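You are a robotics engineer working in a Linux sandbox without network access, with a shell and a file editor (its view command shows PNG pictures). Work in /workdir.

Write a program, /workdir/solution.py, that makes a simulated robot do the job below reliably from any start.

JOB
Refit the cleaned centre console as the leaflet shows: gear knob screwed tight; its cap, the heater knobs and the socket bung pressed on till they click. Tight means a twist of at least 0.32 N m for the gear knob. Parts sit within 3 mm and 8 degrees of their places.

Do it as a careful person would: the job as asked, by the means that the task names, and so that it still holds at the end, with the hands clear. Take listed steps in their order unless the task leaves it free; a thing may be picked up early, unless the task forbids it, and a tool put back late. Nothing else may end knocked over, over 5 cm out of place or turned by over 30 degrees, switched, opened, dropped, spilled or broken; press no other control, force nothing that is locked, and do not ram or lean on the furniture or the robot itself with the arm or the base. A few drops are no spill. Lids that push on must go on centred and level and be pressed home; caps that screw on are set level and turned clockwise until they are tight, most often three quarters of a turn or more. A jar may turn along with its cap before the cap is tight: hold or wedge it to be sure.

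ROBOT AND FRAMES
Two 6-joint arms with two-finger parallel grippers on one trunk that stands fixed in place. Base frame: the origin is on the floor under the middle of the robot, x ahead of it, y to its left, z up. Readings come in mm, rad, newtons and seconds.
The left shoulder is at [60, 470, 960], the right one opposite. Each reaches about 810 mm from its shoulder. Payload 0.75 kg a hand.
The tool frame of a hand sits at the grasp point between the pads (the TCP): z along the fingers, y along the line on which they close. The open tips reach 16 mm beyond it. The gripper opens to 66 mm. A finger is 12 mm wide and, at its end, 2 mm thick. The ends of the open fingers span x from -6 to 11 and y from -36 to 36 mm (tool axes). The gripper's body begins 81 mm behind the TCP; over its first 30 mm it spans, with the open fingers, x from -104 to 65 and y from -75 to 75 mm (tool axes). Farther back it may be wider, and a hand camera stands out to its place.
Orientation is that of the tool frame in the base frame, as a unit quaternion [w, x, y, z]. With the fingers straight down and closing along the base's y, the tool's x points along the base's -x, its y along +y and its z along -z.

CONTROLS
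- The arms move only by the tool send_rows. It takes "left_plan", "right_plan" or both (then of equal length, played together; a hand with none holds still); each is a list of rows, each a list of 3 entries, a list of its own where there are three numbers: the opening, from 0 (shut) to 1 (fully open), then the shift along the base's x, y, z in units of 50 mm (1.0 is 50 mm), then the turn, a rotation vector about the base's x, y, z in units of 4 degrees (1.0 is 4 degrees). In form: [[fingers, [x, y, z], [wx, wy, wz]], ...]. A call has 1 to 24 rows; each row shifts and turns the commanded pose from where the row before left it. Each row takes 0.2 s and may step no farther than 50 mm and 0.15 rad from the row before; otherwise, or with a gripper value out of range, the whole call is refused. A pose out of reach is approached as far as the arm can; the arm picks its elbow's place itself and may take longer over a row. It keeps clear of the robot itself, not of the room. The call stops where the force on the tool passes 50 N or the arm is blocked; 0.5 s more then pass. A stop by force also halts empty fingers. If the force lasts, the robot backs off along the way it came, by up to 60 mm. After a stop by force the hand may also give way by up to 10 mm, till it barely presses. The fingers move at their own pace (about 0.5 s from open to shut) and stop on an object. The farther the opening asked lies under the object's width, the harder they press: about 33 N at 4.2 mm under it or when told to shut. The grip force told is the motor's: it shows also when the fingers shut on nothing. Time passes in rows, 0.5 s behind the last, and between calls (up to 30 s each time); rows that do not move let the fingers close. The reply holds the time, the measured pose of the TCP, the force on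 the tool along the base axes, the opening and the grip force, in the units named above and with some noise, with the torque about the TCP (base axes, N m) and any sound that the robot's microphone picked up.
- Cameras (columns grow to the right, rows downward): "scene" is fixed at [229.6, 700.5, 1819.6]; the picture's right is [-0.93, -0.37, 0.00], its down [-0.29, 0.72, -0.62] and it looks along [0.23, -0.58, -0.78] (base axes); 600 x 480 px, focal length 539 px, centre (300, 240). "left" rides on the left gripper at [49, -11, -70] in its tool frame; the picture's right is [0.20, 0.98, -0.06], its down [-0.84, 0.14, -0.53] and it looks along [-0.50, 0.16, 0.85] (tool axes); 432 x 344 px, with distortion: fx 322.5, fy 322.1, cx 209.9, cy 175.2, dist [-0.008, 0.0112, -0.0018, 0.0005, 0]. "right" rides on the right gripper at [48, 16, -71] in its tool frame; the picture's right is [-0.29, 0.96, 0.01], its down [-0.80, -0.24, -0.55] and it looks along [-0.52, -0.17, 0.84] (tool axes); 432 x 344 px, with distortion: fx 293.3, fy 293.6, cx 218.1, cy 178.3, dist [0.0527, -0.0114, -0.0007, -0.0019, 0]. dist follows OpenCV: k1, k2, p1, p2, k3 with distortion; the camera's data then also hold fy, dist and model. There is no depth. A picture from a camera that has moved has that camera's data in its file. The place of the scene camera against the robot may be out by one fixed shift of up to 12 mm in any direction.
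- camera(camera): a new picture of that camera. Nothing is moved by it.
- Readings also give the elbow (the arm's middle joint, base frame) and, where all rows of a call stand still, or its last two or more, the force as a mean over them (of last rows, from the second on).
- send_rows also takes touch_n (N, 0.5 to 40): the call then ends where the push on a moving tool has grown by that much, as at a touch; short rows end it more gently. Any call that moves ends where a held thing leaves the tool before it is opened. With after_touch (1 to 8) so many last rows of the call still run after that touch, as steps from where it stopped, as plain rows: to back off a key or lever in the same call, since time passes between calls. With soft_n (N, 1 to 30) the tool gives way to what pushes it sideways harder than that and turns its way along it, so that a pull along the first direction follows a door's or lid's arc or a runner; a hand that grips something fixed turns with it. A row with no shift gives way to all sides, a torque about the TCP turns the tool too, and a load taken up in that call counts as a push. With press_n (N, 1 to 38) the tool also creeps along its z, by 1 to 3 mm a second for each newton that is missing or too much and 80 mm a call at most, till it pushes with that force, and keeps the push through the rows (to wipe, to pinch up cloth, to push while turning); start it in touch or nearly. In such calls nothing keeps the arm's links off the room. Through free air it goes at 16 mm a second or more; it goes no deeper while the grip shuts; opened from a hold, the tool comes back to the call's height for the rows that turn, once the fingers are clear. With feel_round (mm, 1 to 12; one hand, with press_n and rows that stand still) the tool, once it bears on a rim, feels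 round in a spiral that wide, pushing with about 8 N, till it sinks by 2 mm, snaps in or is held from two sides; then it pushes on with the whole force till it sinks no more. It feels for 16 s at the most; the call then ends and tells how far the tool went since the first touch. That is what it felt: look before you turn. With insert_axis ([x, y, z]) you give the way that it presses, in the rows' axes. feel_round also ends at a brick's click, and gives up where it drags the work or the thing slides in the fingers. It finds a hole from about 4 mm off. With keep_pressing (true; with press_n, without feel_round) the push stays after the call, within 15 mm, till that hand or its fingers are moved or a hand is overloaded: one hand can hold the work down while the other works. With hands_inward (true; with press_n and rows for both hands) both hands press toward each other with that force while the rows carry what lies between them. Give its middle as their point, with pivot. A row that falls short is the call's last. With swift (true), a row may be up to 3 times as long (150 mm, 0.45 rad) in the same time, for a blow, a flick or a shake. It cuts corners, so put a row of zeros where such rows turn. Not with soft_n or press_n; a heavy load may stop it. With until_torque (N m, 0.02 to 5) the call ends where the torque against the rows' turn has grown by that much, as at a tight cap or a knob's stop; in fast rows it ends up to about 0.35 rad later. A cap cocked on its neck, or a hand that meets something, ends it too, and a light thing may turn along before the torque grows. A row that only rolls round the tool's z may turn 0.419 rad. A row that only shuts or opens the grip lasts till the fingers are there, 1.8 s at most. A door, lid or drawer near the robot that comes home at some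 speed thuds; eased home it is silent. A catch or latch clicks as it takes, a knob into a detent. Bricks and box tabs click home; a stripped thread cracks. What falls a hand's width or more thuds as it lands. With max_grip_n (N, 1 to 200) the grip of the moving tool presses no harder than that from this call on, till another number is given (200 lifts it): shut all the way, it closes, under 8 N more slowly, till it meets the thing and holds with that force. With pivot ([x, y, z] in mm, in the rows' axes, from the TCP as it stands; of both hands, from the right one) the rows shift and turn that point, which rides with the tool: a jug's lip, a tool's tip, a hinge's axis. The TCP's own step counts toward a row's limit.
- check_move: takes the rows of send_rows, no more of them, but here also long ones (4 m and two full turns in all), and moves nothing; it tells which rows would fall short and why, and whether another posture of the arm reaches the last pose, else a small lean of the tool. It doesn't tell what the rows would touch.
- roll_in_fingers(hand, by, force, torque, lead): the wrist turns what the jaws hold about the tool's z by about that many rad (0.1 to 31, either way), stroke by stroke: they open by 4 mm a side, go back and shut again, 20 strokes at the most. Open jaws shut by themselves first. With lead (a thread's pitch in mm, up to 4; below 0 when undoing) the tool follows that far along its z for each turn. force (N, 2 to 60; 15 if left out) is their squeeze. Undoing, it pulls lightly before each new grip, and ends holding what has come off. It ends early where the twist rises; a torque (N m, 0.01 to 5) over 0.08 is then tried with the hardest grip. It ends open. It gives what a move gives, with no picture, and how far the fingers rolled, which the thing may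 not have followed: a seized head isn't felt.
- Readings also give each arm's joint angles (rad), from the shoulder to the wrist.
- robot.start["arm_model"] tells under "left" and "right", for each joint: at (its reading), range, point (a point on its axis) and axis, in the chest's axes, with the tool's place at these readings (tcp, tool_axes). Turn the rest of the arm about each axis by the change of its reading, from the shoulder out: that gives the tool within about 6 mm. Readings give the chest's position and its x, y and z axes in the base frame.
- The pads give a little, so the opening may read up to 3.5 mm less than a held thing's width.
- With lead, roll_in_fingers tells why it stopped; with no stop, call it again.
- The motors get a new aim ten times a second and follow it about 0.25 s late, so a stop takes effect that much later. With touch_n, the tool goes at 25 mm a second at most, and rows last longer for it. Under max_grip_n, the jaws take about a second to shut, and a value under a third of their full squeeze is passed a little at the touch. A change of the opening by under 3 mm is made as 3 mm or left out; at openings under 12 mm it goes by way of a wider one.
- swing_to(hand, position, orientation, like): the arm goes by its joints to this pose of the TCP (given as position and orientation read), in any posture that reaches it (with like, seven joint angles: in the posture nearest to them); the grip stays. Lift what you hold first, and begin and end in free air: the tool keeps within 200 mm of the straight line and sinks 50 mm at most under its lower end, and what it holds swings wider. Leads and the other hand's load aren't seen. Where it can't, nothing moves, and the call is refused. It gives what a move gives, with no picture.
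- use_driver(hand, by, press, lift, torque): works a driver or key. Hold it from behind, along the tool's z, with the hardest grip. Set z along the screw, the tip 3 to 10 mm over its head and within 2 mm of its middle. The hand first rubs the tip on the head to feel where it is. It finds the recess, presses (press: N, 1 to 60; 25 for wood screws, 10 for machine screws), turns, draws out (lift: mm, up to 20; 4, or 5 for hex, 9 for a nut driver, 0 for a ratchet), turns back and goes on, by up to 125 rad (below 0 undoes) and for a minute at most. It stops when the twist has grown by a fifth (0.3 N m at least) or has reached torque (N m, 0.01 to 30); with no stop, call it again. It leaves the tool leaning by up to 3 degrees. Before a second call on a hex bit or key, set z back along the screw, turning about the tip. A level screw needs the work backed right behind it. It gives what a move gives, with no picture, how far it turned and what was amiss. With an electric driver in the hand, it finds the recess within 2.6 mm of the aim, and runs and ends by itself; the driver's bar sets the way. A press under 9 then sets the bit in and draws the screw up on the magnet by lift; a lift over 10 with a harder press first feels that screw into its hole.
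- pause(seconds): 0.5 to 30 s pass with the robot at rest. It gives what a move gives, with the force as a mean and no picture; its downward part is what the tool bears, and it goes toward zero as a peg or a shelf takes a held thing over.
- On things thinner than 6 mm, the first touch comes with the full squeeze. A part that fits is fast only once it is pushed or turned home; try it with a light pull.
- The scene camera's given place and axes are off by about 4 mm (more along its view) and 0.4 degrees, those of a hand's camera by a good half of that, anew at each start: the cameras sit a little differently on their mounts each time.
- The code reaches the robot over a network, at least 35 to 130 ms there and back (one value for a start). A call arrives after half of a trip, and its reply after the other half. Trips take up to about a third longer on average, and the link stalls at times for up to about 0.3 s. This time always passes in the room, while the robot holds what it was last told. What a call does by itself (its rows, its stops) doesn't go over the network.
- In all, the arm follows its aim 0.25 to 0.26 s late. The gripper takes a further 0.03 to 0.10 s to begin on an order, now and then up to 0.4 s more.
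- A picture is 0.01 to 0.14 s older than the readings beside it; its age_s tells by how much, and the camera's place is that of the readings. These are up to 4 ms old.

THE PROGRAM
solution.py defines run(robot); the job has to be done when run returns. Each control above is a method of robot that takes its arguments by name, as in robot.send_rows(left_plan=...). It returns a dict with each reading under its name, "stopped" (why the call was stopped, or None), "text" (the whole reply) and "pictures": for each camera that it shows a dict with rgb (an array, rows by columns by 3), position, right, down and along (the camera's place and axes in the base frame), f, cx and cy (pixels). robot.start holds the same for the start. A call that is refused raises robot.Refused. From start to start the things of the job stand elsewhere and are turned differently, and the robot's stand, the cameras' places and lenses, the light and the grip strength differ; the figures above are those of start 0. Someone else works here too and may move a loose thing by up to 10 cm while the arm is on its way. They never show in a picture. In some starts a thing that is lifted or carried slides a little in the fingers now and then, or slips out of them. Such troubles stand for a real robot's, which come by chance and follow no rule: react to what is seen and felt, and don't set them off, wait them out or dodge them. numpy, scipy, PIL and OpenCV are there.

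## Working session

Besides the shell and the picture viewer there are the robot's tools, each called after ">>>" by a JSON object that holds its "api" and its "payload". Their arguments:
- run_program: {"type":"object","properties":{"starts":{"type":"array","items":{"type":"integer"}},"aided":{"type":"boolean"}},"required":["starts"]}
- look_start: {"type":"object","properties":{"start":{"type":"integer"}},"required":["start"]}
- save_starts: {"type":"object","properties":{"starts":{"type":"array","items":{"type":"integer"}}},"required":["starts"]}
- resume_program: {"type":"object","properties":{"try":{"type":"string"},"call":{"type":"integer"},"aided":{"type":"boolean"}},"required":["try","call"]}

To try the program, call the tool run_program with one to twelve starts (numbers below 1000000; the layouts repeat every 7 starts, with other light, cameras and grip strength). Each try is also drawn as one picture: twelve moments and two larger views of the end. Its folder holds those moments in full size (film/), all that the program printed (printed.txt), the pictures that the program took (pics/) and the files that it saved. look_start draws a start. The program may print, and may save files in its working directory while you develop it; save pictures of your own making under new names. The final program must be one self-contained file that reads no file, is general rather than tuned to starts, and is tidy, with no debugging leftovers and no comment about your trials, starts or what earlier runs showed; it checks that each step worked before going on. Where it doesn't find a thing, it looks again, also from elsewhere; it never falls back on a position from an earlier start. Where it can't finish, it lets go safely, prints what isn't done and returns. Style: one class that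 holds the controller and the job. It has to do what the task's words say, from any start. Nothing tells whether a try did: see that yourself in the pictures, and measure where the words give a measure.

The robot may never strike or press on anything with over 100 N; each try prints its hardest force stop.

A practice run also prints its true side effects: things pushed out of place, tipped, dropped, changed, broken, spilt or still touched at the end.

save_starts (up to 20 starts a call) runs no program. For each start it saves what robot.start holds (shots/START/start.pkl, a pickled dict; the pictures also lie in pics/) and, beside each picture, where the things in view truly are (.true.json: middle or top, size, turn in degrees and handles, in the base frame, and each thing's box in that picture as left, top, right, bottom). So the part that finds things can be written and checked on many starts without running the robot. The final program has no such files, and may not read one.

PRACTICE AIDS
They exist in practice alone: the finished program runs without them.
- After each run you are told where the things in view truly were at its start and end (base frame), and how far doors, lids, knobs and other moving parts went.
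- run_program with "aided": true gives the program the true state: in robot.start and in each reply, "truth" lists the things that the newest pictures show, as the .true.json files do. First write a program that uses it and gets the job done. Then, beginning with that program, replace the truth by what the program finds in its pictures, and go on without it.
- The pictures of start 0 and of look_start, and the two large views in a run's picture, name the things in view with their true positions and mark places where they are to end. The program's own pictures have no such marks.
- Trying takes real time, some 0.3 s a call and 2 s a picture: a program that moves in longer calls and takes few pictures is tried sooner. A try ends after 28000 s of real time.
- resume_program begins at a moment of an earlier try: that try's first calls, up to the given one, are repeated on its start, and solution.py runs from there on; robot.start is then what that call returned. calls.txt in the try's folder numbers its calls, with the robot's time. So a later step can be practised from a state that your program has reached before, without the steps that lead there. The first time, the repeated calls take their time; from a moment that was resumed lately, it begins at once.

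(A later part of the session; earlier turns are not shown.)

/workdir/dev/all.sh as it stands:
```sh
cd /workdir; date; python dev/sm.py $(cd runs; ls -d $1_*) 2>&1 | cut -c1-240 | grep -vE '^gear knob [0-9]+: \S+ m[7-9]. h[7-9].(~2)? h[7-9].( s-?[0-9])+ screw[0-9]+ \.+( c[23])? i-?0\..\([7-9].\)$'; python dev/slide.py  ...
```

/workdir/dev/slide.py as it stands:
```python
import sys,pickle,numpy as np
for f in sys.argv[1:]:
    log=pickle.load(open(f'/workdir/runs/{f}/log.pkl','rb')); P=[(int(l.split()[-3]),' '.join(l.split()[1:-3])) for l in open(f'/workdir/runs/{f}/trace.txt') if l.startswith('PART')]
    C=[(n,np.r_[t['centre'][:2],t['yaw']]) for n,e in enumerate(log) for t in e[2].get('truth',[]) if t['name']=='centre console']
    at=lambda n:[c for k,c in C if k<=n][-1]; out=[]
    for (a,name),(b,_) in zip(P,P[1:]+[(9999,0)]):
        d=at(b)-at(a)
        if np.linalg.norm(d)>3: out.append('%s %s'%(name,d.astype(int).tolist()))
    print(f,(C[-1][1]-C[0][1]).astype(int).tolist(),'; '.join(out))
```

>>> {"api": "run_program", "payload": {"starts": [149,150,151,152,153,154,155,156,157,158,159,160], "aided": true}}

```text
start 149: the program ran to its end; ended at 1479 s after 1158 calls; force stops 1, the hardest at 50 N; side effects: none; picture: runs/049_start149/film.png
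truly, at the start (base frame, mm): centre console middle [584.0, -61.0, 803.0], turned -88.0 degrees; red switch middle [415.0, 225.0, 755.0], turned -100.0 degrees; blue switch middle [364.0, 31.0, 755.0], turned -50.0 degrees; white switch middle [478.0, 332.0, 755.0], turned -52.0 degrees; orange switch middle [317.0, 90.0, 755.0], turned -109.0 degrees; yellow switch middle [420.0, 319.0, 755.0], turned -87.0 degrees; green switch middle [309.0, 242.0, 755.0], turned -79.0 degrees; cup liner middle [477.0, -387.0, 766.0], turned -85.0 degrees; cup liner middle [543.0, -533.0, 766.0], turned -80.0 degrees; coin holder middle [662.0, -495.0, 756.0], turned -74.0 degrees; gear gaiter middle [602.0, -405.0, 769.0], turned -73.0 degrees; gaiter collar middle [681.0, 296.0, 746.0], turned -103.0 degrees; gear knob middle [743.0, -304.0, 765.0], turned -68.0 degrees; knob cap middle [673.0, -346.0, 749.0], turned -90.0 degrees; heater knob middle [557.0, 239.0, 751.0], turned -44.0 degrees; heater knob middle [475.0, 240.0, 751.0], turned -80.0 degrees
truly, at the end (base frame, mm): centre console middle [586.0, -61.0, 803.0], turned -88.0 degrees; red switch middle [539.0, 56.0, 787.0], turned -88.0 degrees; blue switch middle [583.0, 57.0, 787.0], turned -88.0 degrees; white switch middle [627.0, 59.0, 787.0], turned -88.0 degrees; orange switch middle [544.0, -106.0, 787.0], turned -88.0 degrees; yellow switch middle [588.0, -105.0, 787.0], turned -88.0 degrees; green switch middle [632.0, -104.0, 787.0], turned -88.0 degrees; cup liner middle [630.0, -170.0, 776.0], turned 6.0 degrees; cup liner middle [549.0, -173.0, 776.0], turned -36.0 degrees; coin holder middle [592.0, -240.0, 786.0], turned -88.0 degrees; gear gaiter middle [586.0, -23.0, 811.0], turned -88.0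 degrees; gaiter collar middle [586.0, -24.0, 844.0], turned -89.0 degrees; gear knob middle [585.0, -24.0, 874.0], turned 173.0 degrees; knob cap middle [585.0, -24.0, 901.0], turned -106.0 degrees; heater knob middle [529.0, 115.0, 799.0], turned -59.0 degrees; heater knob middle [634.0, 118.0, 799.0], turned 10.0 degrees
real 1801s

start 150: the program ran to its end; ended at 1777 s after 1317 calls; force stops 0; side effects: none; picture: runs/049_start150/film.png
truly, at the start (base frame, mm): centre console middle [522.0, -181.0, 791.0], turned -97.0 degrees; red switch middle [495.0, 214.0, 748.0], turned -105.0 degrees; blue switch middle [420.0, 96.0, 748.0], turned -105.0 degrees; green switch middle [418.0, 150.0, 748.0], turned -90.0 degrees; orange switch middle [513.0, 101.0, 748.0], turned -92.0 degrees; yellow switch middle [481.0, 318.0, 748.0], turned -94.0 degrees; white switch middle [617.0, 313.0, 748.0], turned -129.0 degrees; cup liner middle [369.0, -329.0, 758.0], turned -71.0 degrees; cup liner middle [361.0, -418.0, 758.0], turned -81.0 degrees; coin holder middle [512.0, -556.0, 749.0], turned -101.0 degrees; gear gaiter middle [470.0, -457.0, 761.0], turned -87.0 degrees; gaiter collar middle [740.0, 256.0, 740.0], turned -99.0 degrees; gear knob middle [625.0, -442.0, 757.0], turned -112.0 degrees; knob cap middle [726.0, -423.0, 742.0], turned -79.0 degrees; heater knob middle [550.0, 194.0, 745.0], turned -93.0 degrees; heater knob middle [550.0, 248.0, 745.0], turned -77.0 degrees
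truly, at the end (base frame, mm): centre console middle [463.0, -194.0, 791.0], turned -83.0 degrees; red switch middle [410.0, -95.0, 777.0], turned -83.0 degrees; blue switch middle [449.0, -90.0, 777.0], turned -82.0 degrees; green switch middle [488.0, -84.0, 777.0], turned -83.0 degrees; orange switch middle [429.0, -239.0, 777.0], turned -83.0 degrees; yellow switch middle [468.0, -234.0, 777.0], turned -83.0 degrees; white switch middle [507.0, -229.0, 777.0], turned -83.0 degrees; cup liner middle [512.0, -288.0, 767.0], turned -80.0 degrees; cup liner middle [440.0, -297.0, 767.0], turned -66.0 degrees; coin holder middle [485.0, -353.0, 776.0], turned -83.0 degrees; gear gaiter middle [459.0, -161.0, 798.0], turned -83.0 degrees; gaiter collar middle [459.0, -162.0, 828.0], turned -130.0 degrees; gear knob middle [459.0, -161.0, 855.0], turned 154.0 degrees; knob cap middle [459.0, -161.0, 878.0], turned -19.0 degrees; heater knob middle [489.0, -30.0, 788.0], turned 55.0 degrees; heater knob middle [395.0, -43.0, 788.0], turned -108.0 degrees
real 1926s

start 151: the program ran to its end; ended at 1561 s after 1204 calls; force stops 1, the hardest at 50 N; side effects: none; picture: runs/049_start151/film.png
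truly, at the start (base frame, mm): centre console middle [521.0, -13.0, 800.0], turned -101.0 degrees; red switch middle [483.0, 301.0, 755.0], turned -80.0 degrees; blue switch middle [365.0, 231.0, 755.0], turned -118.0 degrees; green switch middle [384.0, 312.0, 755.0], turned -123.0 degrees; orange switch middle [415.0, 217.0, 755.0], turned -96.0 degrees; white switch middle [503.0, 344.0, 755.0], turned -81.0 degrees; yellow switch middle [414.0, 414.0, 755.0], turned -79.0 degrees; cup liner middle [493.0, -314.0, 766.0], turned -74.0 degrees; cup liner middle [506.0, -438.0, 766.0], turned -46.0 degrees; coin holder middle [619.0, -435.0, 756.0], turned -90.0 degrees; gear gaiter middle [587.0, -311.0, 769.0], turned -81.0 degrees; gaiter collar middle [647.0, 392.0, 747.0], turned -94.0 degrees; gear knob middle [686.0, -283.0, 765.0], turned -115.0 degrees; knob cap middle [675.0, -363.0, 750.0], turned -101.0 degrees; heater knob middle [678.0, 161.0, 752.0], turned -48.0 degrees; heater knob middle [586.0, 262.0, 752.0], turned -66.0 degrees
truly, at the end (base frame, mm): centre console middle [522.0, -13.0, 800.0], turned -101.0 degrees; red switch middle [503.0, 101.0, 785.0], turned -101.0 degrees; blue switch middle [543.0, 93.0, 785.0], turned -101.0 degrees; green switch middle [582.0, 86.0, 785.0], turned -101.0 degrees; orange switch middle [475.0, -46.0, 785.0], turned -101.0 degrees; white switch middle [515.0, -53.0, 785.0], turned -101.0 degrees; yellow switch middle [554.0, -60.0, 785.0], turned -101.0 degrees; cup liner middle [539.0, -119.0, 774.0], turned -59.0 degrees; cup liner middle [467.0, -106.0, 775.0], turned -16.0 degrees; coin holder middle [492.0, -174.0, 784.0], turned -101.0 degrees; gear gaiter middle [529.0, 21.0, 806.0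], turned -101.0 degrees; gaiter collar middle [529.0, 20.0, 837.0], turned -80.0 degrees; gear knob middle [528.0, 20.0, 864.0], turned 71.0 degrees; knob cap middle [528.0, 20.0, 889.0], turned -108.0 degrees; heater knob middle [601.0, 137.0, 796.0], turned -93.0 degrees; heater knob middle [505.0, 156.0, 796.0], turned -81.0 degrees
real 1863s

start 152: the program ran to its end; ended at 1400 s after 1104 calls; force stops 0; side effects: none; picture: runs/049_start152/film.png
truly, at the start (base frame, mm): centre console middle [497.0, -20.0, 805.0], turned -91.0 degrees; red switch middle [423.0, 317.0, 761.0], turned -93.0 degrees; blue switch middle [360.0, 195.0, 761.0], turned -85.0 degrees; green switch middle [377.0, 373.0, 761.0], turned -73.0 degrees; orange switch middle [449.0, 256.0, 761.0], turned -83.0 degrees; white switch middle [461.0, 412.0, 761.0], turned -102.0 degrees; yellow switch middle [384.0, 453.0, 761.0], turned -110.0 degrees; cup liner middle [435.0, -297.0, 771.0], turned -97.0 degrees; cup liner middle [437.0, -403.0, 771.0], turned -79.0 degrees; coin holder middle [589.0, -416.0, 762.0], turned -103.0 degrees; gear gaiter middle [558.0, -323.0, 774.0], turned -76.0 degrees; gaiter collar middle [618.0, 451.0, 753.0], turned -57.0 degrees; gear knob middle [665.0, -291.0, 770.0], turned -88.0 degrees; knob cap middle [733.0, -366.0, 755.0], turned -99.0 degrees; heater knob middle [541.0, 326.0, 758.0], turned -88.0 degrees; heater knob middle [541.0, 407.0, 758.0], turned -66.0 degrees
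truly, at the end (base frame, mm): centre console middle [497.0, -21.0, 805.0], turned -91.0 degrees; green switch middle [539.0, 87.0, 791.0], turned -91.0 degrees; orange switch middle [456.0, -60.0, 791.0], turned -91.0 degrees; white switch middle [496.0, -61.0, 791.0], turned -91.0 degrees; yellow switch middle [537.0, -62.0, 791.0], turned -91.0 degrees; cup liner middle [458.0, -122.0, 780.0], turned -82.0 degrees; cup liner middle [531.0, -124.0, 780.0], turned -50.0 degrees; coin holder middle [495.0, -185.0, 790.0], turned -91.0 degrees; gear gaiter middle [498.0, 14.0, 812.0], turned -91.0 degrees; gaiter collar middle [497.0, 13.0, 843.0], turned -149.0 degrees; gear knob middle [497.0, 13.0, 870.0], turned -119.0 degrees; knob cap middle [497.0, 13.0, 895.0], turned -54.0 degrees
real 1650s

start 153: the program ran to its end; ended at 1480 s after 1119 calls; force stops 0; side effects: none; picture: runs/049_start153/film.png
truly, at the start (base frame, mm): centre console middle [533.0, -30.0, 785.0], turned -69.0 degrees; red switch middle [468.0, 206.0, 742.0], turned -73.0 degrees; blue switch middle [380.0, 196.0, 742.0], turned -72.0 degrees; green switch middle [403.0, 279.0, 742.0], turned -90.0 degrees; orange switch middle [320.0, 217.0, 742.0], turned -73.0 degrees; white switch middle [280.0, 336.0, 742.0], turned -113.0 degrees; yellow switch middle [332.0, 343.0, 742.0], turned -44.0 degrees; cup liner middle [410.0, -238.0, 753.0], turned -56.0 degrees; cup liner middle [479.0, -333.0, 753.0], turned -49.0 degrees; coin holder middle [572.0, -411.0, 743.0], turned -46.0 degrees; gear gaiter middle [572.0, -288.0, 755.0], turned -58.0 degrees; gaiter collar middle [668.0, 382.0, 735.0], turned -70.0 degrees; gear knob middle [675.0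, -252.0, 752.0], turned -99.0 degrees; knob cap middle [744.0, -391.0, 737.0], turned -107.0 degrees; heater knob middle [523.0, 309.0, 740.0], turned -83.0 degrees; heater knob middle [570.0, 346.0, 740.0], turned -102.0 degrees
truly, at the end (base frame, mm): centre console middle [541.0, -26.0, 785.0], turned -68.0 degrees; red switch middle [466.0, 57.0, 771.0], turned -68.0 degrees; blue switch middle [502.0, 71.0, 771.0], turned -68.0 degrees; green switch middle [539.0, 86.0, 771.0], turned -68.0 degrees; orange switch middle [520.0, -77.0, 771.0], turned -69.0 degrees; white switch middle [556.0, -62.0, 771.0], turned -68.0 degrees; yellow switch middle [592.0, -48.0, 771.0], turned -68.0 degrees; cup liner middle [545.0, -129.0, 761.0], turned -55.0 degrees; cup liner middle [611.0, -103.0, 761.0], turned -109.0 degrees; coin holder middle [601.0, -173.0, 770.0], turned -68.0 degrees; gear gaiter middle [529.0, 5.0, 792.0], turned -68.0 degrees; gaiter collar middle [529.0, 4.0, 822.0], turned -72.0 degrees; gear knob middle [730.0, 80.0, 749.0], turned -92.0 degrees; knob cap middle [744.0, -391.0, 737.0], turned -107.0 degrees; heater knob middle [526.0, 137.0, 782.0], turned -98.0 degrees; heater knob middle [440.0, 102.0, 782.0], turned -115.0 degrees
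Stopped because the gear knob would not go home. Not fitted: gear knob, knob cap.
real 1358s

start 154: the program ran to its end; ended at 1610 s after 1327 calls; force stops 0; side effects: none; picture: runs/049_start154/film.png
truly, at the start (base frame, mm): centre console middle [547.0, -69.0, 805.0], turned -80.0 degrees; red switch middle [545.0, 271.0, 755.0], turned -105.0 degrees; blue switch middle [446.0, 196.0, 755.0], turned -82.0 degrees; yellow switch middle [451.0, 373.0, 755.0], turned -102.0 degrees; orange switch middle [515.0, 212.0, 755.0], turned -132.0 degrees; green switch middle [519.0, 332.0, 755.0], turned -91.0 degrees; white switch middle [487.0, 259.0, 755.0], turned -85.0 degrees; cup liner middle [488.0, -359.0, 767.0], turned -78.0 degrees; cup liner middle [411.0, -478.0, 767.0], turned -82.0 degrees; coin holder middle [539.0, -497.0, 757.0], turned -74.0 degrees; gear gaiter middle [605.0, -371.0, 771.0], turned -100.0 degrees; gaiter collar middle [746.0, 319.0, 747.0], turned -89.0 degrees; gear knob middle [731.0, -341.0, 766.0], turned -93.0 degrees; knob cap middle [705.0, -502.0, 749.0], turned -100.0 degrees; heater knob middle [642.0, 216.0, 752.0], turned -97.0 degrees; heater knob middle [620.0, 314.0, 752.0], turned -83.0 degrees
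truly, at the end (base frame, mm): centre console middle [549.0, -70.0, 805.0], turned -80.0 degrees; red switch middle [484.0, 41.0, 789.0], turned -80.0 degrees; blue switch middle [529.0, 48.0, 789.0], turned -80.0 degrees; yellow switch middle [573.0, 56.0, 789.0], turned -80.0 degrees; orange switch middle [512.0, -122.0, 789.0], turned -80.0 degrees; green switch middle [557.0, -115.0, 789.0], turned -81.0 degrees; white switch middle [601.0, -107.0, 789.0], turned -80.0 degrees; cup liner middle [527.0, -188.0, 777.0], turned -63.0 degrees; cup liner middle [608.0, -175.0, 777.0], turned 6.0 degrees; coin holder middle [580.0, -250.0, 788.0], turned -80.0 degrees; gear gaiter middle [543.0, -33.0, 813.0], turned -80.0 degrees; gaiter collar middle [543.0, -34.0, 847.0], turned -119.0 degrees; gear knob middle [542.0, -33.0, 877.0], turned -175.0 degrees; knob cap middle [542.0, -33.0, 904.0], turned -40.0 degrees; heater knob middle [465.0, 99.0, 801.0], turned -127.0 degrees; heater knob middle [572.0, 117.0, 801.0], turned -99.0 degrees
real 1883s

start 155: the program ran to its end; ended at 1439 s after 1078 calls; force stops 0; side effects: none; picture: runs/049_start155/film.png
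truly, at the start (base frame, mm): centre console middle [504.0, -127.0, 789.0], turned -76.0 degrees; red switch middle [351.0, 226.0, 743.0], turned -100.0 degrees; blue switch middle [277.0, 12.0, 743.0], turned -88.0 degrees; yellow switch middle [360.0, 342.0, 743.0], turned -91.0 degrees; orange switch middle [253.0, 59.0, 743.0], turned -126.0 degrees; green switch middle [316.0, 84.0, 743.0], turned -124.0 degrees; white switch middle [307.0, 281.0, 743.0], turned -97.0 degrees; cup liner middle [373.0, -375.0, 754.0], turned -84.0 degrees; cup liner middle [423.0, -473.0, 754.0], turned -51.0 degrees; coin holder middle [608.0, -531.0, 744.0], turned -64.0 degrees; gear gaiter middle [548.0, -406.0, 757.0], turned -70.0 degrees; gaiter collar middle [599.0, 325.0, 735.0], turned -51.0 degrees; gear knob middle [723.0, -258.0, 753.0], turned -103.0 degrees; knob cap middle [722.0, -393.0, 738.0], turned -93.0 degrees; heater knob middle [429.0, 133.0, 740.0], turned -87.0 degrees; heater knob middle [446.0, 207.0, 740.0], turned -114.0 degrees
truly, at the end (base frame, mm): centre console middle [524.0, -125.0, 789.0], turned -78.0 degrees; red switch middle [460.0, -27.0, 774.0], turned -78.0 degrees; blue switch middle [500.0, -18.0, 774.0], turned -77.0 degrees; yellow switch middle [541.0, -9.0, 774.0], turned -78.0 degrees; orange switch middle [492.0, -174.0, 774.0], turned -78.0 degrees; green switch middle [533.0, -166.0, 774.0], turned -78.0 degrees; white switch middle [573.0, -157.0, 774.0], turned -78.0 degrees; cup liner middle [510.0, -234.0, 763.0], turned -74.0 degrees; cup liner middle [583.0, -218.0, 763.0], turned -22.0 degrees; coin holder middle [560.0, -288.0, 773.0], turned -77.0 degrees; gear gaiter middle [517.0, -91.0, 795.0], turned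 -78.0 degrees; gaiter collar middle [517.0, -92.0, 827.0], turned -8.0 degrees; gear knob middle [516.0, -92.0, 854.0], turned 39.0 degrees; knob cap middle [516.0, -92.0, 879.0], turned -64.0 degrees; heater knob middle [536.0, 47.0, 785.0], turned -148.0 degrees; heater knob middle [440.0, 25.0, 785.0], turned -131.0 degrees
real 1696s

start 156: the program ran to its end; ended at 1510 s after 1204 calls; force stops 0; side effects: none; picture: runs/049_start156/film.png
truly, at the start (base frame, mm): centre console middle [584.0, -61.0, 803.0], turned -88.0 degrees; red switch middle [415.0, 225.0, 755.0], turned -100.0 degrees; blue switch middle [364.0, 31.0, 755.0], turned -50.0 degrees; white switch middle [478.0, 332.0, 755.0], turned -52.0 degrees; orange switch middle [317.0, 90.0, 755.0], turned -109.0 degrees; yellow switch middle [420.0, 319.0, 755.0], turned -87.0 degrees; green switch middle [309.0, 242.0, 755.0], turned -79.0 degrees; cup liner middle [477.0, -387.0, 766.0], turned -85.0 degrees; cup liner middle [543.0, -533.0, 766.0], turned -80.0 degrees; coin holder middle [662.0, -495.0, 756.0], turned -74.0 degrees; gear gaiter middle [602.0, -405.0, 769.0], turned -73.0 degrees; gaiter collar middle [681.0, 296.0, 746.0], turned -103.0 degrees; gear knob middle [743.0, -304.0, 765.0], turned -68.0 degrees; knob cap middle [673.0, -346.0, 749.0], turned -90.0 degrees; heater knob middle [557.0, 239.0, 751.0], turned -44.0 degrees; heater knob middle [475.0, 240.0, 751.0], turned -80.0 degrees
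truly, at the end (base frame, mm): centre console middle [588.0, -63.0, 803.0], turned -89.0 degrees; red switch middle [541.0, 55.0, 787.0], turned -89.0 degrees; blue switch middle [585.0, 56.0, 787.0], turned -89.0 degrees; white switch middle [630.0, 57.0, 787.0], turned -89.0 degrees; orange switch middle [545.0, -108.0, 787.0], turned -89.0 degrees; yellow switch middle [589.0, -107.0, 787.0], turned -89.0 degrees; green switch middle [633.0, -106.0, 787.0], turned -89.0 degrees; cup liner middle [631.0, -172.0, 776.0], turned 5.0 degrees; cup liner middle [550.0, -175.0, 776.0], turned -36.0 degrees; coin holder middle [592.0, -242.0, 786.0], turned -89.0 degrees; gear gaiter middle [587.0, -25.0, 811.0], turned -89.0 degrees; gaiter collar middle [587.0, -26.0, 844.0], turned -91.0 degrees; gear knob middle [587.0, -26.0, 874.0], turned -174.0 degrees; knob cap middle [587.0, -26.0, 901.0], turned -106.0 degrees; heater knob middle [531.0, 114.0, 799.0], turned -57.0 degrees; heater knob middle [637.0, 116.0, 799.0], turned 9.0 degrees
real 1882s

start 157: the program ran to its end; ended at 1718 s after 1283 calls; force stops 0; side effects: none; picture: runs/049_start157/film.png
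truly, at the start (base frame, mm): centre console middle [522.0, -181.0, 791.0], turned -97.0 degrees; red switch middle [495.0, 214.0, 748.0], turned -105.0 degrees; blue switch middle [420.0, 96.0, 748.0], turned -105.0 degrees; green switch middle [418.0, 150.0, 748.0], turned -90.0 degrees; orange switch middle [513.0, 100.0, 748.0], turned -92.0 degrees; yellow switch middle [481.0, 318.0, 748.0], turned -94.0 degrees; white switch middle [617.0, 313.0, 748.0], turned -129.0 degrees; cup liner middle [369.0, -329.0, 758.0], turned -71.0 degrees; cup liner middle [361.0, -419.0, 758.0], turned -81.0 degrees; coin holder middle [512.0, -556.0, 749.0], turned -101.0 degrees; gear gaiter middle [470.0, -457.0, 761.0], turned -87.0 degrees; gaiter collar middle [740.0, 256.0, 740.0], turned -99.0 degrees; gear knob middle [625.0, -442.0, 757.0], turned -112.0 degrees; knob cap middle [726.0, -423.0, 742.0], turned -79.0 degrees; heater knob middle [550.0, 194.0, 745.0], turned -93.0 degrees; heater knob middle [550.0, 248.0, 745.0], turned -77.0 degrees
truly, at the end (base frame, mm): centre console middle [514.0, -183.0, 791.0], turned -98.0 degrees; red switch middle [489.0, -72.0, 777.0], turned -98.0 degrees; blue switch middle [529.0, -78.0, 777.0], turned -98.0 degrees; green switch middle [568.0, -83.0, 777.0], turned -98.0 degrees; orange switch middle [470.0, -217.0, 777.0], turned -98.0 degrees; yellow switch middle [509.0, -222.0, 777.0], turned -98.0 degrees; white switch middle [548.0, -227.0, 777.0], turned -98.0 degrees; cup liner middle [465.0, -276.0, 767.0], turned -71.0 degrees; cup liner middle [536.0, -286.0, 767.0], turned -67.0 degrees; coin holder middle [493.0, -342.0, 776.0], turned -98.0 degrees; gear gaiter middle [519.0, -150.0, 798.0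], turned -98.0 degrees; gaiter collar middle [519.0, -150.0, 828.0], turned -101.0 degrees; gear knob middle [519.0, -150.0, 855.0], turned 153.0 degrees; knob cap middle [519.0, -150.0, 878.0], turned -35.0 degrees; heater knob middle [583.0, -31.0, 788.0], turned 175.0 degrees; heater knob middle [489.0, -18.0, 788.0], turned -168.0 degrees
real 1844s

start 158: the program ran to its end; ended at 1592 s after 1310 calls; force stops 0; side effects: none; picture: runs/049_start158/film.png
truly, at the start (base frame, mm): centre console middle [521.0, -13.0, 800.0], turned -101.0 degrees; red switch middle [483.0, 301.0, 755.0], turned -80.0 degrees; blue switch middle [365.0, 231.0, 755.0], turned -118.0 degrees; green switch middle [384.0, 312.0, 755.0], turned -123.0 degrees; orange switch middle [415.0, 217.0, 755.0], turned -96.0 degrees; white switch middle [503.0, 344.0, 755.0], turned -81.0 degrees; yellow switch middle [414.0, 414.0, 755.0], turned -79.0 degrees; cup liner middle [493.0, -314.0, 766.0], turned -74.0 degrees; cup liner middle [506.0, -438.0, 766.0], turned -46.0 degrees; coin holder middle [619.0, -435.0, 756.0], turned -90.0 degrees; gear gaiter middle [587.0, -311.0, 769.0], turned -81.0 degrees; gaiter collar middle [647.0, 392.0, 747.0], turned -94.0 degrees; gear knob middle [686.0, -283.0, 765.0], turned -115.0 degrees; knob cap middle [675.0, -363.0, 750.0], turned -101.0 degrees; heater knob middle [678.0, 161.0, 752.0], turned -48.0 degrees; heater knob middle [586.0, 262.0, 752.0], turned -66.0 degrees
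truly, at the end (base frame, mm): centre console middle [522.0, -14.0, 800.0], turned -101.0 degrees; red switch middle [502.0, 101.0, 785.0], turned -101.0 degrees; blue switch middle [542.0, 93.0, 785.0], turned -101.0 degrees; green switch middle [582.0, 85.0, 785.0], turned -101.0 degrees; orange switch middle [474.0, -45.0, 785.0], turned -101.0 degrees; white switch middle [514.0, -53.0, 785.0], turned -101.0 degrees; yellow switch middle [554.0, -61.0, 785.0], turned -101.0 degrees; cup liner middle [467.0, -106.0, 774.0], turned -59.0 degrees; cup liner middle [539.0, -120.0, 775.0], turned -17.0 degrees; coin holder middle [490.0, -175.0, 784.0], turned -101.0 degrees; gear gaiter middle [528.0, 20.0, 806.0], turned -101.0 degrees; gaiter collar middle [528.0, 20.0, 837.0], turned -64.0 degrees; gear knob middle [528.0, 20.0, 864.0], turned 72.0 degrees; knob cap middle [528.0, 20.0, 889.0], turned -116.0 degrees; heater knob middle [506.0, 155.0, 796.0], turned -11.0 degrees; heater knob middle [601.0, 137.0, 796.0], turned -82.0 degrees
real 1921s

start 159: the program ran to its end; ended at 1420 s after 1141 calls; force stops 0; side effects: none; picture: runs/049_start159/film.png
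truly, at the start (base frame, mm): centre console middle [497.0, -20.0, 805.0], turned -91.0 degrees; red switch middle [423.0, 317.0, 761.0], turned -93.0 degrees; blue switch middle [360.0, 195.0, 761.0], turned -85.0 degrees; green switch middle [377.0, 373.0, 761.0], turned -73.0 degrees; orange switch middle [449.0, 256.0, 761.0], turned -83.0 degrees; white switch middle [461.0, 412.0, 761.0], turned -102.0 degrees; yellow switch middle [384.0, 453.0, 761.0], turned -110.0 degrees; cup liner middle [435.0, -297.0, 771.0], turned -97.0 degrees; cup liner middle [437.0, -403.0, 771.0], turned -79.0 degrees; coin holder middle [589.0, -416.0, 762.0], turned -103.0 degrees; gear gaiter middle [558.0, -323.0, 774.0], turned -76.0 degrees; gaiter collar middle [618.0, 451.0, 753.0], turned -57.0 degrees; gear knob middle [665.0, -291.0, 770.0], turned -88.0 degrees; knob cap middle [733.0, -366.0, 755.0], turned -99.0 degrees; heater knob middle [541.0, 326.0, 758.0], turned -88.0 degrees; heater knob middle [541.0, 407.0, 758.0], turned -66.0 degrees
truly, at the end (base frame, mm): centre console middle [501.0, -18.0, 805.0], turned -91.0 degrees; red switch middle [462.0, 91.0, 791.0], turned -91.0 degrees; blue switch middle [502.0, 90.0, 791.0], turned -91.0 degrees; green switch middle [543.0, 90.0, 791.0], turned -91.0 degrees; orange switch middle [459.0, -58.0, 791.0], turned -91.0 degrees; white switch middle [500.0, -58.0, 791.0], turned -91.0 degrees; yellow switch middle [540.0, -59.0, 791.0], turned -91.0 degrees; cup liner middle [462.0, -119.0, 780.0], turned -82.0 degrees; cup liner middle [536.0, -121.0, 780.0], turned -50.0 degrees; coin holder middle [498.0, -183.0, 790.0], turned -91.0 degrees; gear gaiter middle [501.0, 16.0, 812.0], turned -91.0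 degrees; gaiter collar middle [501.0, 16.0, 843.0], turned -148.0 degrees; gear knob middle [501.0, 16.0, 870.0], turned -106.0 degrees; knob cap middle [501.0, 16.0, 895.0], turned -53.0 degrees; heater knob middle [552.0, 144.0, 802.0], turned -104.0 degrees; heater knob middle [455.0, 146.0, 802.0], turned -96.0 degrees
real 1702s

start 160: the program ran to its end; ended at 1540 s after 1212 calls; force stops 0; side effects: none; picture: runs/049_start160/film.png
truly, at the start (base frame, mm): centre console middle [533.0, -30.0, 785.0], turned -69.0 degrees; red switch middle [468.0, 206.0, 742.0], turned -73.0 degrees; blue switch middle [380.0, 196.0, 742.0], turned -72.0 degrees; green switch middle [403.0, 279.0, 742.0], turned -90.0 degrees; orange switch middle [320.0, 217.0, 742.0], turned -73.0 degrees; white switch middle [280.0, 336.0, 742.0], turned -113.0 degrees; yellow switch middle [332.0, 343.0, 742.0], turned -44.0 degrees; cup liner middle [410.0, -238.0, 753.0], turned -56.0 degrees; cup liner middle [479.0, -333.0, 753.0], turned -49.0 degrees; coin holder middle [572.0, -411.0, 743.0], turned -46.0 degrees; gear gaiter middle [572.0, -288.0, 755.0], turned -58.0 degrees; gaiter collar middle [668.0, 382.0, 735.0], turned -70.0 degrees; gear knob middle [675.0, -252.0, 752.0], turned -99.0 degrees; knob cap middle [744.0, -391.0, 737.0], turned -107.0 degrees; heater knob middle [523.0, 309.0, 740.0], turned -83.0 degrees; heater knob middle [570.0, 346.0, 740.0], turned -102.0 degrees
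truly, at the end (base frame, mm): centre console middle [537.0, -29.0, 785.0], turned -68.0 degrees; blue switch middle [498.0, 68.0, 771.0], turned -68.0 degrees; green switch middle [534.0, 83.0, 771.0], turned -68.0 degrees; orange switch middle [515.0, -80.0, 771.0], turned -68.0 degrees; white switch middle [551.0, -65.0, 771.0], turned -68.0 degrees; yellow switch middle [587.0, -51.0, 771.0], turned -68.0 degrees; cup liner middle [606.0, -107.0, 761.0], turned -135.0 degrees; cup liner middle [540.0, -134.0, 761.0], turned -34.0 degrees; coin holder middle [597.0, -176.0, 770.0], turned -68.0 degrees; gear gaiter middle [525.0, 2.0, 792.0], turned -68.0 degrees; gaiter collar middle [524.0, 1.0, 822.0], turned -69.0 degrees; gear knob middle [525.0, 1.0, 848.0], turned 70.0 degrees; knob cap middle [525.0, 1.0, 871.0], turned -61.0 degrees; heater knob middle [435.0, 99.0, 782.0], turned -98.0 degrees; heater knob middle [522.0, 134.0, 782.0], turned -116.0 degrees; socket bung middle [478.0, 116.0, 771.0], turned -128.0 degrees
real 1873s
```

```bash
cd /workdir && bash dev/all.sh 049
```

```text
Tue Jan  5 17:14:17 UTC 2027
== 049_start149
white switch 83: L44/5.4 m92 h94 h91 s14 s17 h86 s14 s5 s0 i0.6(98)
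red switch 171: L20/2.7 m96 h100 h84 s18 s13 h92 s-0 i0.4(95)
yellow switch 288: L0/0.3(rest) m94 h99 h99 s-1 R20/2.0 m98 h95 h92 s17 s15 s7 s1 i0.8(98)
heater knob 448: L24/3.0 m95 h92 h91 snap s0 P12 i1.1(94)
heater knob 487: L8/0.9 m96 h96 h94 snap s-0 P12 i0.4(96)
gaiter 641: R36/2.6 m89 h80 h68 s5 s-1 i0.4(83)
knob cap 1085: R32/5.4 m89 h80 h72 s5 s3 <1127 2 (right): F 50 N (the readings are from after the sto None> P1 i1.7(94) s5 snap P24 i0.6(94)
== 049_start150
green switch 91: L0/0.3(rest) m91 h96 h95 s-1 R28/2.8 m16!131 SEARCH131 R28/2.9 m84 h96 h91 s-0 i-0.2(97)
heater knob 618: L40/7.4 m86 h72 h85 s2 P22 c! c! c108 c! iinf(95)@687 SEARCH687 L-132/20.9(rest) m62 R16/1.1 m71 h63 h62/t7 s1 snap P27 i0.5(95)
cup liner 794: R0/1.3 m69 h80~4 h91~2 s31 P22 i0.0(93)
knob cap 1282: R28/3.4 m95 h87~2 h77 s1 snap P14 i0.5(95)
== 049_start151
green switch 80: L20/3.9 m81 h99 h92 s14 h95 s12 s1 i0.2(95)
white switch 280: L0/0.3(rest) m89 h96 h97 s0 R20/2.2 m86 h91 h86 s2 <366 3 (right): F 50 N (the readings are from after the sto None> P-1 i0.1(100)
collar 739: L24/3.7 m97 h95 h92 s-0 i-0.2(68)
== 049_start152
== 049_start153
orange switch 345: L0/0.3(rest) m96 h99 h99 s1 R8/1.2 m99 h96 h96~2 s14 s11 s-0 i0.6(99)
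socket bung 423: L12/1.2 m88 h92 h86 s5 P41 i2.1(96) s6 snap P18 i-0.2(95)
heater knob 537: L0/1.3 m92 h93 h92 s1 P39 i0.8(92) s5 snap P31 i0.3(93)
collar 776: L28/5.1 m91 h96 h95 c4 s-0 i-0.1(69)
gear knob 815: R28/1.6 m88 h86 h90 s0 screw843 . m!849 c4 iinf(38)@864/t74 SEARCH864 R66/7.9(rest) R96/19.8(rest) R114/21.9(rest) h51!971/t74 R144/24.6(rest) m!978 SEARCH978 R-42/4.2(rest) m!985 SEARCH985 R-42/6.1(rest) m!993 SEARCH993 R60/
== 049_start154
blue switch 120: L20/2.4 m84 h100 h90 s15 h87 s0 i1.0(91)
white switch 214: L0/0.2(rest) m89 h99 h99 s1 R24/2.1 m96 h97 h97 s17 h97 s0 i0.4(100)
coin holder 746: R4/1.0 m100 h98 h98 s-0 i0.8(99)
collar 832: L36/5.4 m94 h77 h90 s-0 i0.3(66)
gear knob 864: R32/1.9 m92 h80 h76 s5 h72 s0 screw910 ............................. i0.0(89)
== 049_start155
red switch 161: L16/2.9 m97 h99 h90 c2 s-0 c4 i0.7(98)
socket bung 348: L8/1.0 m91 h87 h87 snap s-1 P10 i-0.2(95)
cup liner 529: R0/1.3 m91 h91 h77 s30 P42 c3 i0.3(92)
gear knob 699: R40/4.4 m88 h32 h79 s-0 screw727 ....................... i-0.2(81)
== 049_start156
white switch 84: L46/5.4 m89 h92 h89~4 s20 s11 s0 i0.3(95)
cup liner 550: R4/1.4 m94 h81 h76 s35 P17 i-1.0(95)
coin holder 592: R8/1.2 m99 h98 h96 s19 s16 h96 s16 h96 s19 s16 s10 s0 i-0.0(99)
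gaiter 669: R36/2.7 m88 h80 h68 s-0 i0.4(76)
collar 714: L44/5.4 m86 h73 h70 s2 P35 i0.2(69)
knob cap 1157: R36/5.4 m87 h71 h67~2 s2 snap P25 i0.1(96)
== 049_start157
blue switch 162: L0/0.2(rest) m76 h99 h99 s-0 R20/1.9 m95 h99~2 h92 s11 s0 i0.5(94)
red switch 236: L0/0.3(rest) m88 h100 h100 s0 R12/1.4 m33!293 SEARCH293 R20/1.8 m96 h99 h90 s1 i0.2(86)
white switch 332: L4/0.3(rest) m90 h96 h94 s0 R4/1.1 m90 h99 h88 s13 h86 s13 s1 i0.4(100)
socket bung 580: L32/4.0 m92 h87 h88 s4 snap s0 P12 i0.5(96)
heater knob 621: L40/7.2 m86 h75 h75 s11 s2 snap P19 c4 i0.2(92)
heater knob 667: L24/2.3 m93 h94 h83 s13 h85 s10 s2 snap P23 i0.6(94)
collar 872: L40/5.7(rest) m93 h89~3 h88 s0 R8/2.2 m92 h92 h89 s0 i0.5(71)
== 049_start158
yellow switch 182: L0/0.2(rest) m91 h99 h99 s0 R24/2.4 m95 h97~3 h91 s12 s1 i0.8(99)
white switch 250: L0/0.3(rest) m87 h95 h95 s0 R20/2.2 m96 h97 h97~2 s-0 i0.3(99)
orange switch 333: L32/4.2 m95 h98 h92 s14 h90 s11 s-0 i-0.4(99)
heater knob 466: aside heater knob m87 h84 h42 s0 L16/1.8 m94 h94 h93 s2 snap P20 i0.2(89)
heater knob 536: L4/0.8 m91 h76 h85~3 s2 snap P17 i0.4(94)
coin holder 660: R4/1.0 m97 h92 h96~7 s6 h96 s6 h96 s6 P37 i0.9(98)
gaiter 747: R36/2.6 m90 h75 h77 s3 P38 i-0.3(83)
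collar 804: L24/4.1 m21!808 SEARCH808 L24/3.3 m98 h96 h96 s23 s-0 i0.0(74)
gear knob 849: R36/2.3 m88 h72 <864 7 (right): the held thing left the tool; the commanded thud> SEARCH867 R36/3.1 m85 h84 h73 s4 s-1 screw905 .............................. i-0.5(79)
== 049_start159
orange switch 312: L0/0.3(rest) m96 h97 h98 s1 R4/1.1 m99 h98 h91 s0 c4 i0.0(98)
socket bung 384: L16/1.4 m91 h91~2 h92 s13 snap P25 i-0.4(97)
coin holder 625: R0/1.0 m88 h92 h92 s18 h93 s-1 i0.1(97)
gear knob 750: R28/1.5 m93 h90 h83 s3 h80 s3 h78 s3 s-2 screw811 ..................... i0.4(80)
== 049_start160
yellow switch 194: L0/0.3(rest) m91 h99 h98 s1 R28/2.6 m84 h94~2 h85 s12 s0 i0.9(99)
heater knob 480: L4/0.9 m90 h96 h95 s10 s1 P41 i0.3(90) s5 snap P26 i-0.4(88)
collar 773: L28/3.4 m93 h91 h87 c3 s0 i0.5(68)
knob cap 1170: R28/3.9 m96 h83 h47 s2 snap P30 i0.2(88)
049_start150 [-59, -13, 14] heater knob [-56, -12, 16]; gear knob [-6, 0, -2]
049_start153 [8, 4, 1] gear knob [0, 5, 0]
049_start155 [20, 2, -2] red switch [2, -3, 0]; gear knob [7, 4, -1]
049_start157 [-8, -2, -1] gear knob [-13, 0, -1]
049_start159 [4, 2, 0] orange switch [3, 2, 0]
149: 4 0 82 ; 150: 4 0 81 ; 151: 4 0 103 ; 152: 4 0 86 ; 153: 3 0 16 ; 154: 4 0 87 ; 155: 4 0 96 ; 156: 4 0 80 ; 157: 4 0 91 ; 158: 4 0 ! 864 7 (right hand): the held thing left the tool; the commanded thud 90 ; 159: 4 0 110 ; 160: 4 0 77 ; 
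```

```bash
cd /workdir && sed -n '/PART gear knob/,$p' runs/049_start153/trace.txt | cut -c1-220 | head -120
```

```text
PART gear knob 815 clock 981.7
  route 815 right lean 28 cost 1.6 entry 3.9 [531.6   1.1 836.8] 0.1s
    measure 819 True [-3.   0.3  1.8 -0.1 -0.1 -0. ] 0.88 0.87 0.88 seen 1.00 TRUE-est [1.4 0.5 1.1] tilt 0
    creep 826 True 6 1.1 [ 0.4 -0.3  0.1]
    hold 829 True [ 0.4  0.   0.3 -0.1  0.1  0. ] 0.86 0.86 0.86 seen 0.81 gap 39.4/40.0 TRUE-est [1.  1.2 0.1] tilt 0
    hold 832 True [-0.5 -0.1 -0.4 -0.2  0.1 -0. ] 0.90 0.90 0.90 seen 0.81 gap 39.4/40.0 TRUE-est [ 1.7 -0.  -0.1] tilt 1
    console 832 True [0.1 0.8 0. ] sup 0.83 n 158 
    creep 838 True 5 -3.0 [-0.6 -1.1  0. ]
    sink 843 5 left 0.1 [1.  1.7] [ 2.  4. 10.]
    insert 843 left 0.1
  screw 843
    turn 845 -30 [-0.5  1.8 69.3] [-11. -15.   2.] [13, 16] 39.1
    measure 849 False [0. 0. 0. 0. 0. 0.] 0.23 0.21 0.13 seen 0.94 TRUE-est [ 200.5   78.1 -109. ] tilt 74
    creep 851 True 2 -2.2 [-0.3  0.1  0. ]
    console 856 True [-0.9  3.7  0.1] sup 0.78 n 234 SLID
    console 860 True [0.2 0.1 0. ] sup 0.84 n 471 
    console 864 True [ 0.3 -0.6  0.2] sup 0.80 n 512 
    inspect 864 inf [-0.9  1.5 10.5] lean 1 0.14 0.38 0.10 0.10 0.09 0.11 seen 1.00 TRUE-est [ 200.8   76.9 -108.9] tilt 74
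  SEARCH 864 [530.5   2.1 837.4]
    cand 1 gear knob 6134 0.49@[ 502 -116  796]/71 0.47@[ 506 -111  797]/75 0.44@[ 545 -101  797]/82
    cand 5 gear knob 10944 0.50@[ 499 -121  798]/63 0.49@[525 -90 797]/73 0.49@[ 503 -125  792]/71
    cand 30 gear knob 17630 0.55@[ 515 -160  800]/85 0.54@[708 104 747]/66 0.53@[ 549 -192  797]/65
  found 949 [ 509.2 -130.9  803. ] tilt 79 TRUE-est [202.1 214.8 -57.2] tilt 74
  route 949 right lean 66 cost 7.9 entry 0.0 [ 410. -220.  731.] 1.7s
    measure 951 True [-1.6  0.1  4.1 -2.4 11.3  0. ] 0.63 0.61 0.55 0.57 0.47 0.48 seen 1.00 TRUE-est [197.8 214.9 -55.3] tilt 74
  route 951 right lean 96 cost 19.8 entry 0.0 [ 412.1 -241.3  751.4] 1.7s
    measure 953 True [ 2.7  7.7 -6.5  3.6  7.6  0. ] 0.55 0.54 0.51 0.41 0.39 0.34 seen 0.78 TRUE-est [203.2 207.5 -49.6] tilt 74
  route 953 right lean 114 cost 21.9 entry 0.0 [ 412.1 -241.3  751.4] 1.6s
    measure 955 True [ 2.3  5.2 -5.   1.   1.5  0. ] 0.56 0.44 0.58 0.54 0.36 0.43 seen 0.78 TRUE-est [207.1 201.5 -47.2] tilt 74
    creep 968 True 12 -0.1 [-0.4 -0.9 -0. ]
    hold 971 False [0. 0. 0. 0. 0. 0.] 0.23 0.27 0.29 0.36 0.51 0.44 seen 0.59 gap 0.0/40.0 TRUE-est [206.7 198.4 -66.7] tilt 74
  route 976 right lean 144 cost 24.6 entry 0.0 [ 412.1 -241.3  751.4] 1.7s
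    measure 978 False [0. 0. 0. 0. 0. 0.] 0.28 0.39 0.31 0.29 0.28 0.30 seen 1.00 TRUE-est [205.6 193.6 -46.9] tilt 74
  SEARCH 978 [ 505.6 -113.7  800.2]
    cand 1 gear knob 7070 0.61@[ 522 -107  797]/89 0.57@[ 509 -120  796]/72 0.53@[ 551 -144  800]/72
  found 982 [ 522.2 -107.6  797.5] tilt 90 TRUE-est [196.7 199.  -47.7] tilt 74
  route 982 right lean -42 cost 4.2 entry 0.0 [ 400. -290.  731.] 1.6s
    measure 985 False [0. 0. 0. 0. 0. 0.] 0.21 0.21 0.19 0.36 0.29 0.32 seen 1.00 TRUE-est [196.7 199.  -47.7] tilt 74
  SEARCH 985 [ 522.2 -107.6  797.5]
    cand 1 gear knob 6858 0.58@[ 522 -107  798]/89 0.53@[ 511 -117  796]/74 0.51@[ 509 -135  798]/73
  found 990 [ 519.7 -108.8  797.8] tilt 85 TRUE-est [198.  199.  -49.8] tilt 74
  route 990 right lean -42 cost 6.1 entry 0.0 [ 400. -290.  731.] 1.7s
    measure 993 False [0. 0. 0. 0. 0. 0.] 0.21 0.23 0.28 0.33 0.31 0.31 seen 1.00 TRUE-est [198.  199.  -49.8] tilt 74
  SEARCH 993 [ 519.7 -108.8  797.8]
    cand 1 gear knob 6904 0.62@[ 513 -112  798]/76 0.58@[ 510 -117  797]/71 0.57@[ 524 -151  795]/78
  found 998 [ 509.5 -117.5  798.8] tilt 74 TRUE-est [203.4 200.3 -54.7] tilt 74
  route 998 right lean 60 cost 4.9 entry 0.0 [ 410. -220.  731.] 1.7s
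    measure 1000 True [-0.5 -0.   4.8 -2.3 10.1  0. ] 0.65 0.51 0.47 0.46 0.49 0.51 seen 1.00 TRUE-est [198.3 201.8 -52.8] tilt 74
    creep 1008 True 7 -4.2 [ 0.4 -2.2 -1. ]
    creep 1010 True 2 -2.0 [-0.4 -0.1  0. ]
    hold 1013 False [ 0.  0.  0. -0.  0.  0.] 0.25 0.30 0.44 0.45 0.19 0.21 seen 0.30 gap 0.0/40.0 TRUE-est [200.9 200.8 -70.1] tilt 74
  route 1017 right lean 90 cost 19.7 entry 0.0 [ 412.1 -241.3  751.4] 1.7s
    measure 1019 True [ 4.1  2.5 -5.6 -2.  -0.3 -0. ] 0.64 0.38 0.46 0.36 0.42 0.44 seen 0.82 TRUE-est [200.3 194.2 -49.2] tilt 74
    creep 1030 True 10 -2.1 [-0.   0.1 -0. ]
    creep 1035 True 5 -2.6 [ 0.2 -0.5  0. ]
    hold 1038 False [-0.  0.  0.  0.  0.  0.] 0.51 0.59 0.42 0.34 0.37 0.32 seen 0.42 gap 0.0/40.0 TRUE-est [200.8 193.5 -67.9] tilt 74
  route 1042 right lean 90 cost 20.7 entry 0.0 [ 412.1 -241.3  751.4] 1.6s
    measure 1044 True [ 3.7 -1.5 -1.9 -3.2 -3.8  0. ] 0.61 0.40 0.51 0.47 0.44 0.42 seen 1.00 TRUE-est [201.5 194.7 -48.1] tilt 74
    creep 1057 True 12 -1.8 [-2.  -0.6 -0.3]
    creep 1067 True 10 0.5 [-0.2 -0.1  0. ]
    hold 1070 False [0. 0. 0. 0. 0. 0.] 0.43 0.53 0.38 0.40 0.37 0.32 seen 0.54 gap 0.0/40.0 TRUE-est [202.7 195.7 -65.9] tilt 74
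  route 1074 right lean -132 cost 20.7 entry 0.0 [ 412.1 -241.3  751.4] 1.7s
    measure 1077 True [-3.3 -4.  -0.2 -0.5  5.7 -0. ] 0.61 0.68 0.52 0.47 0.48 0.45 seen 1.00 TRUE-est [204.3 197.8 -50.2] tilt 74
    creep 1086 True 8 0.4 [0.2 0.1 0.2]
    hold 1089 False [ 0. -0. -0. -0.  0. -0.] 0.42 0.68 0.52 seen 0.39 gap 0.0/40.0 TRUE-est [205.6 199.7 -63.9] tilt 74
  route 1093 right lean 90 cost 19.9 entry 0.0 [ 412.1 -241.3  751.4] 1.7s
    measure 1096 True [ 2.5  1.9  0.7  0.5 -2.8  0. ] 0.65 0.39 0.56 0.44 0.42 0.37 seen 1.00 TRUE-est [202.7 194.6 -51. ] tilt 74
    creep 1108 True 11 -2.4 [-0.3  0.3 -0. ]
    creep 1110 True 2 1.0 [-0.2 -0.3  0. ]
    hold 1113 False [ 0. -0.  0.  0.  0.  0.] 0.52 0.41 0.44 0.35 0.37 0.25 seen 0.46 gap 0.0/40.0 TRUE-est [202.6 193.9 -70.4] tilt 74
```

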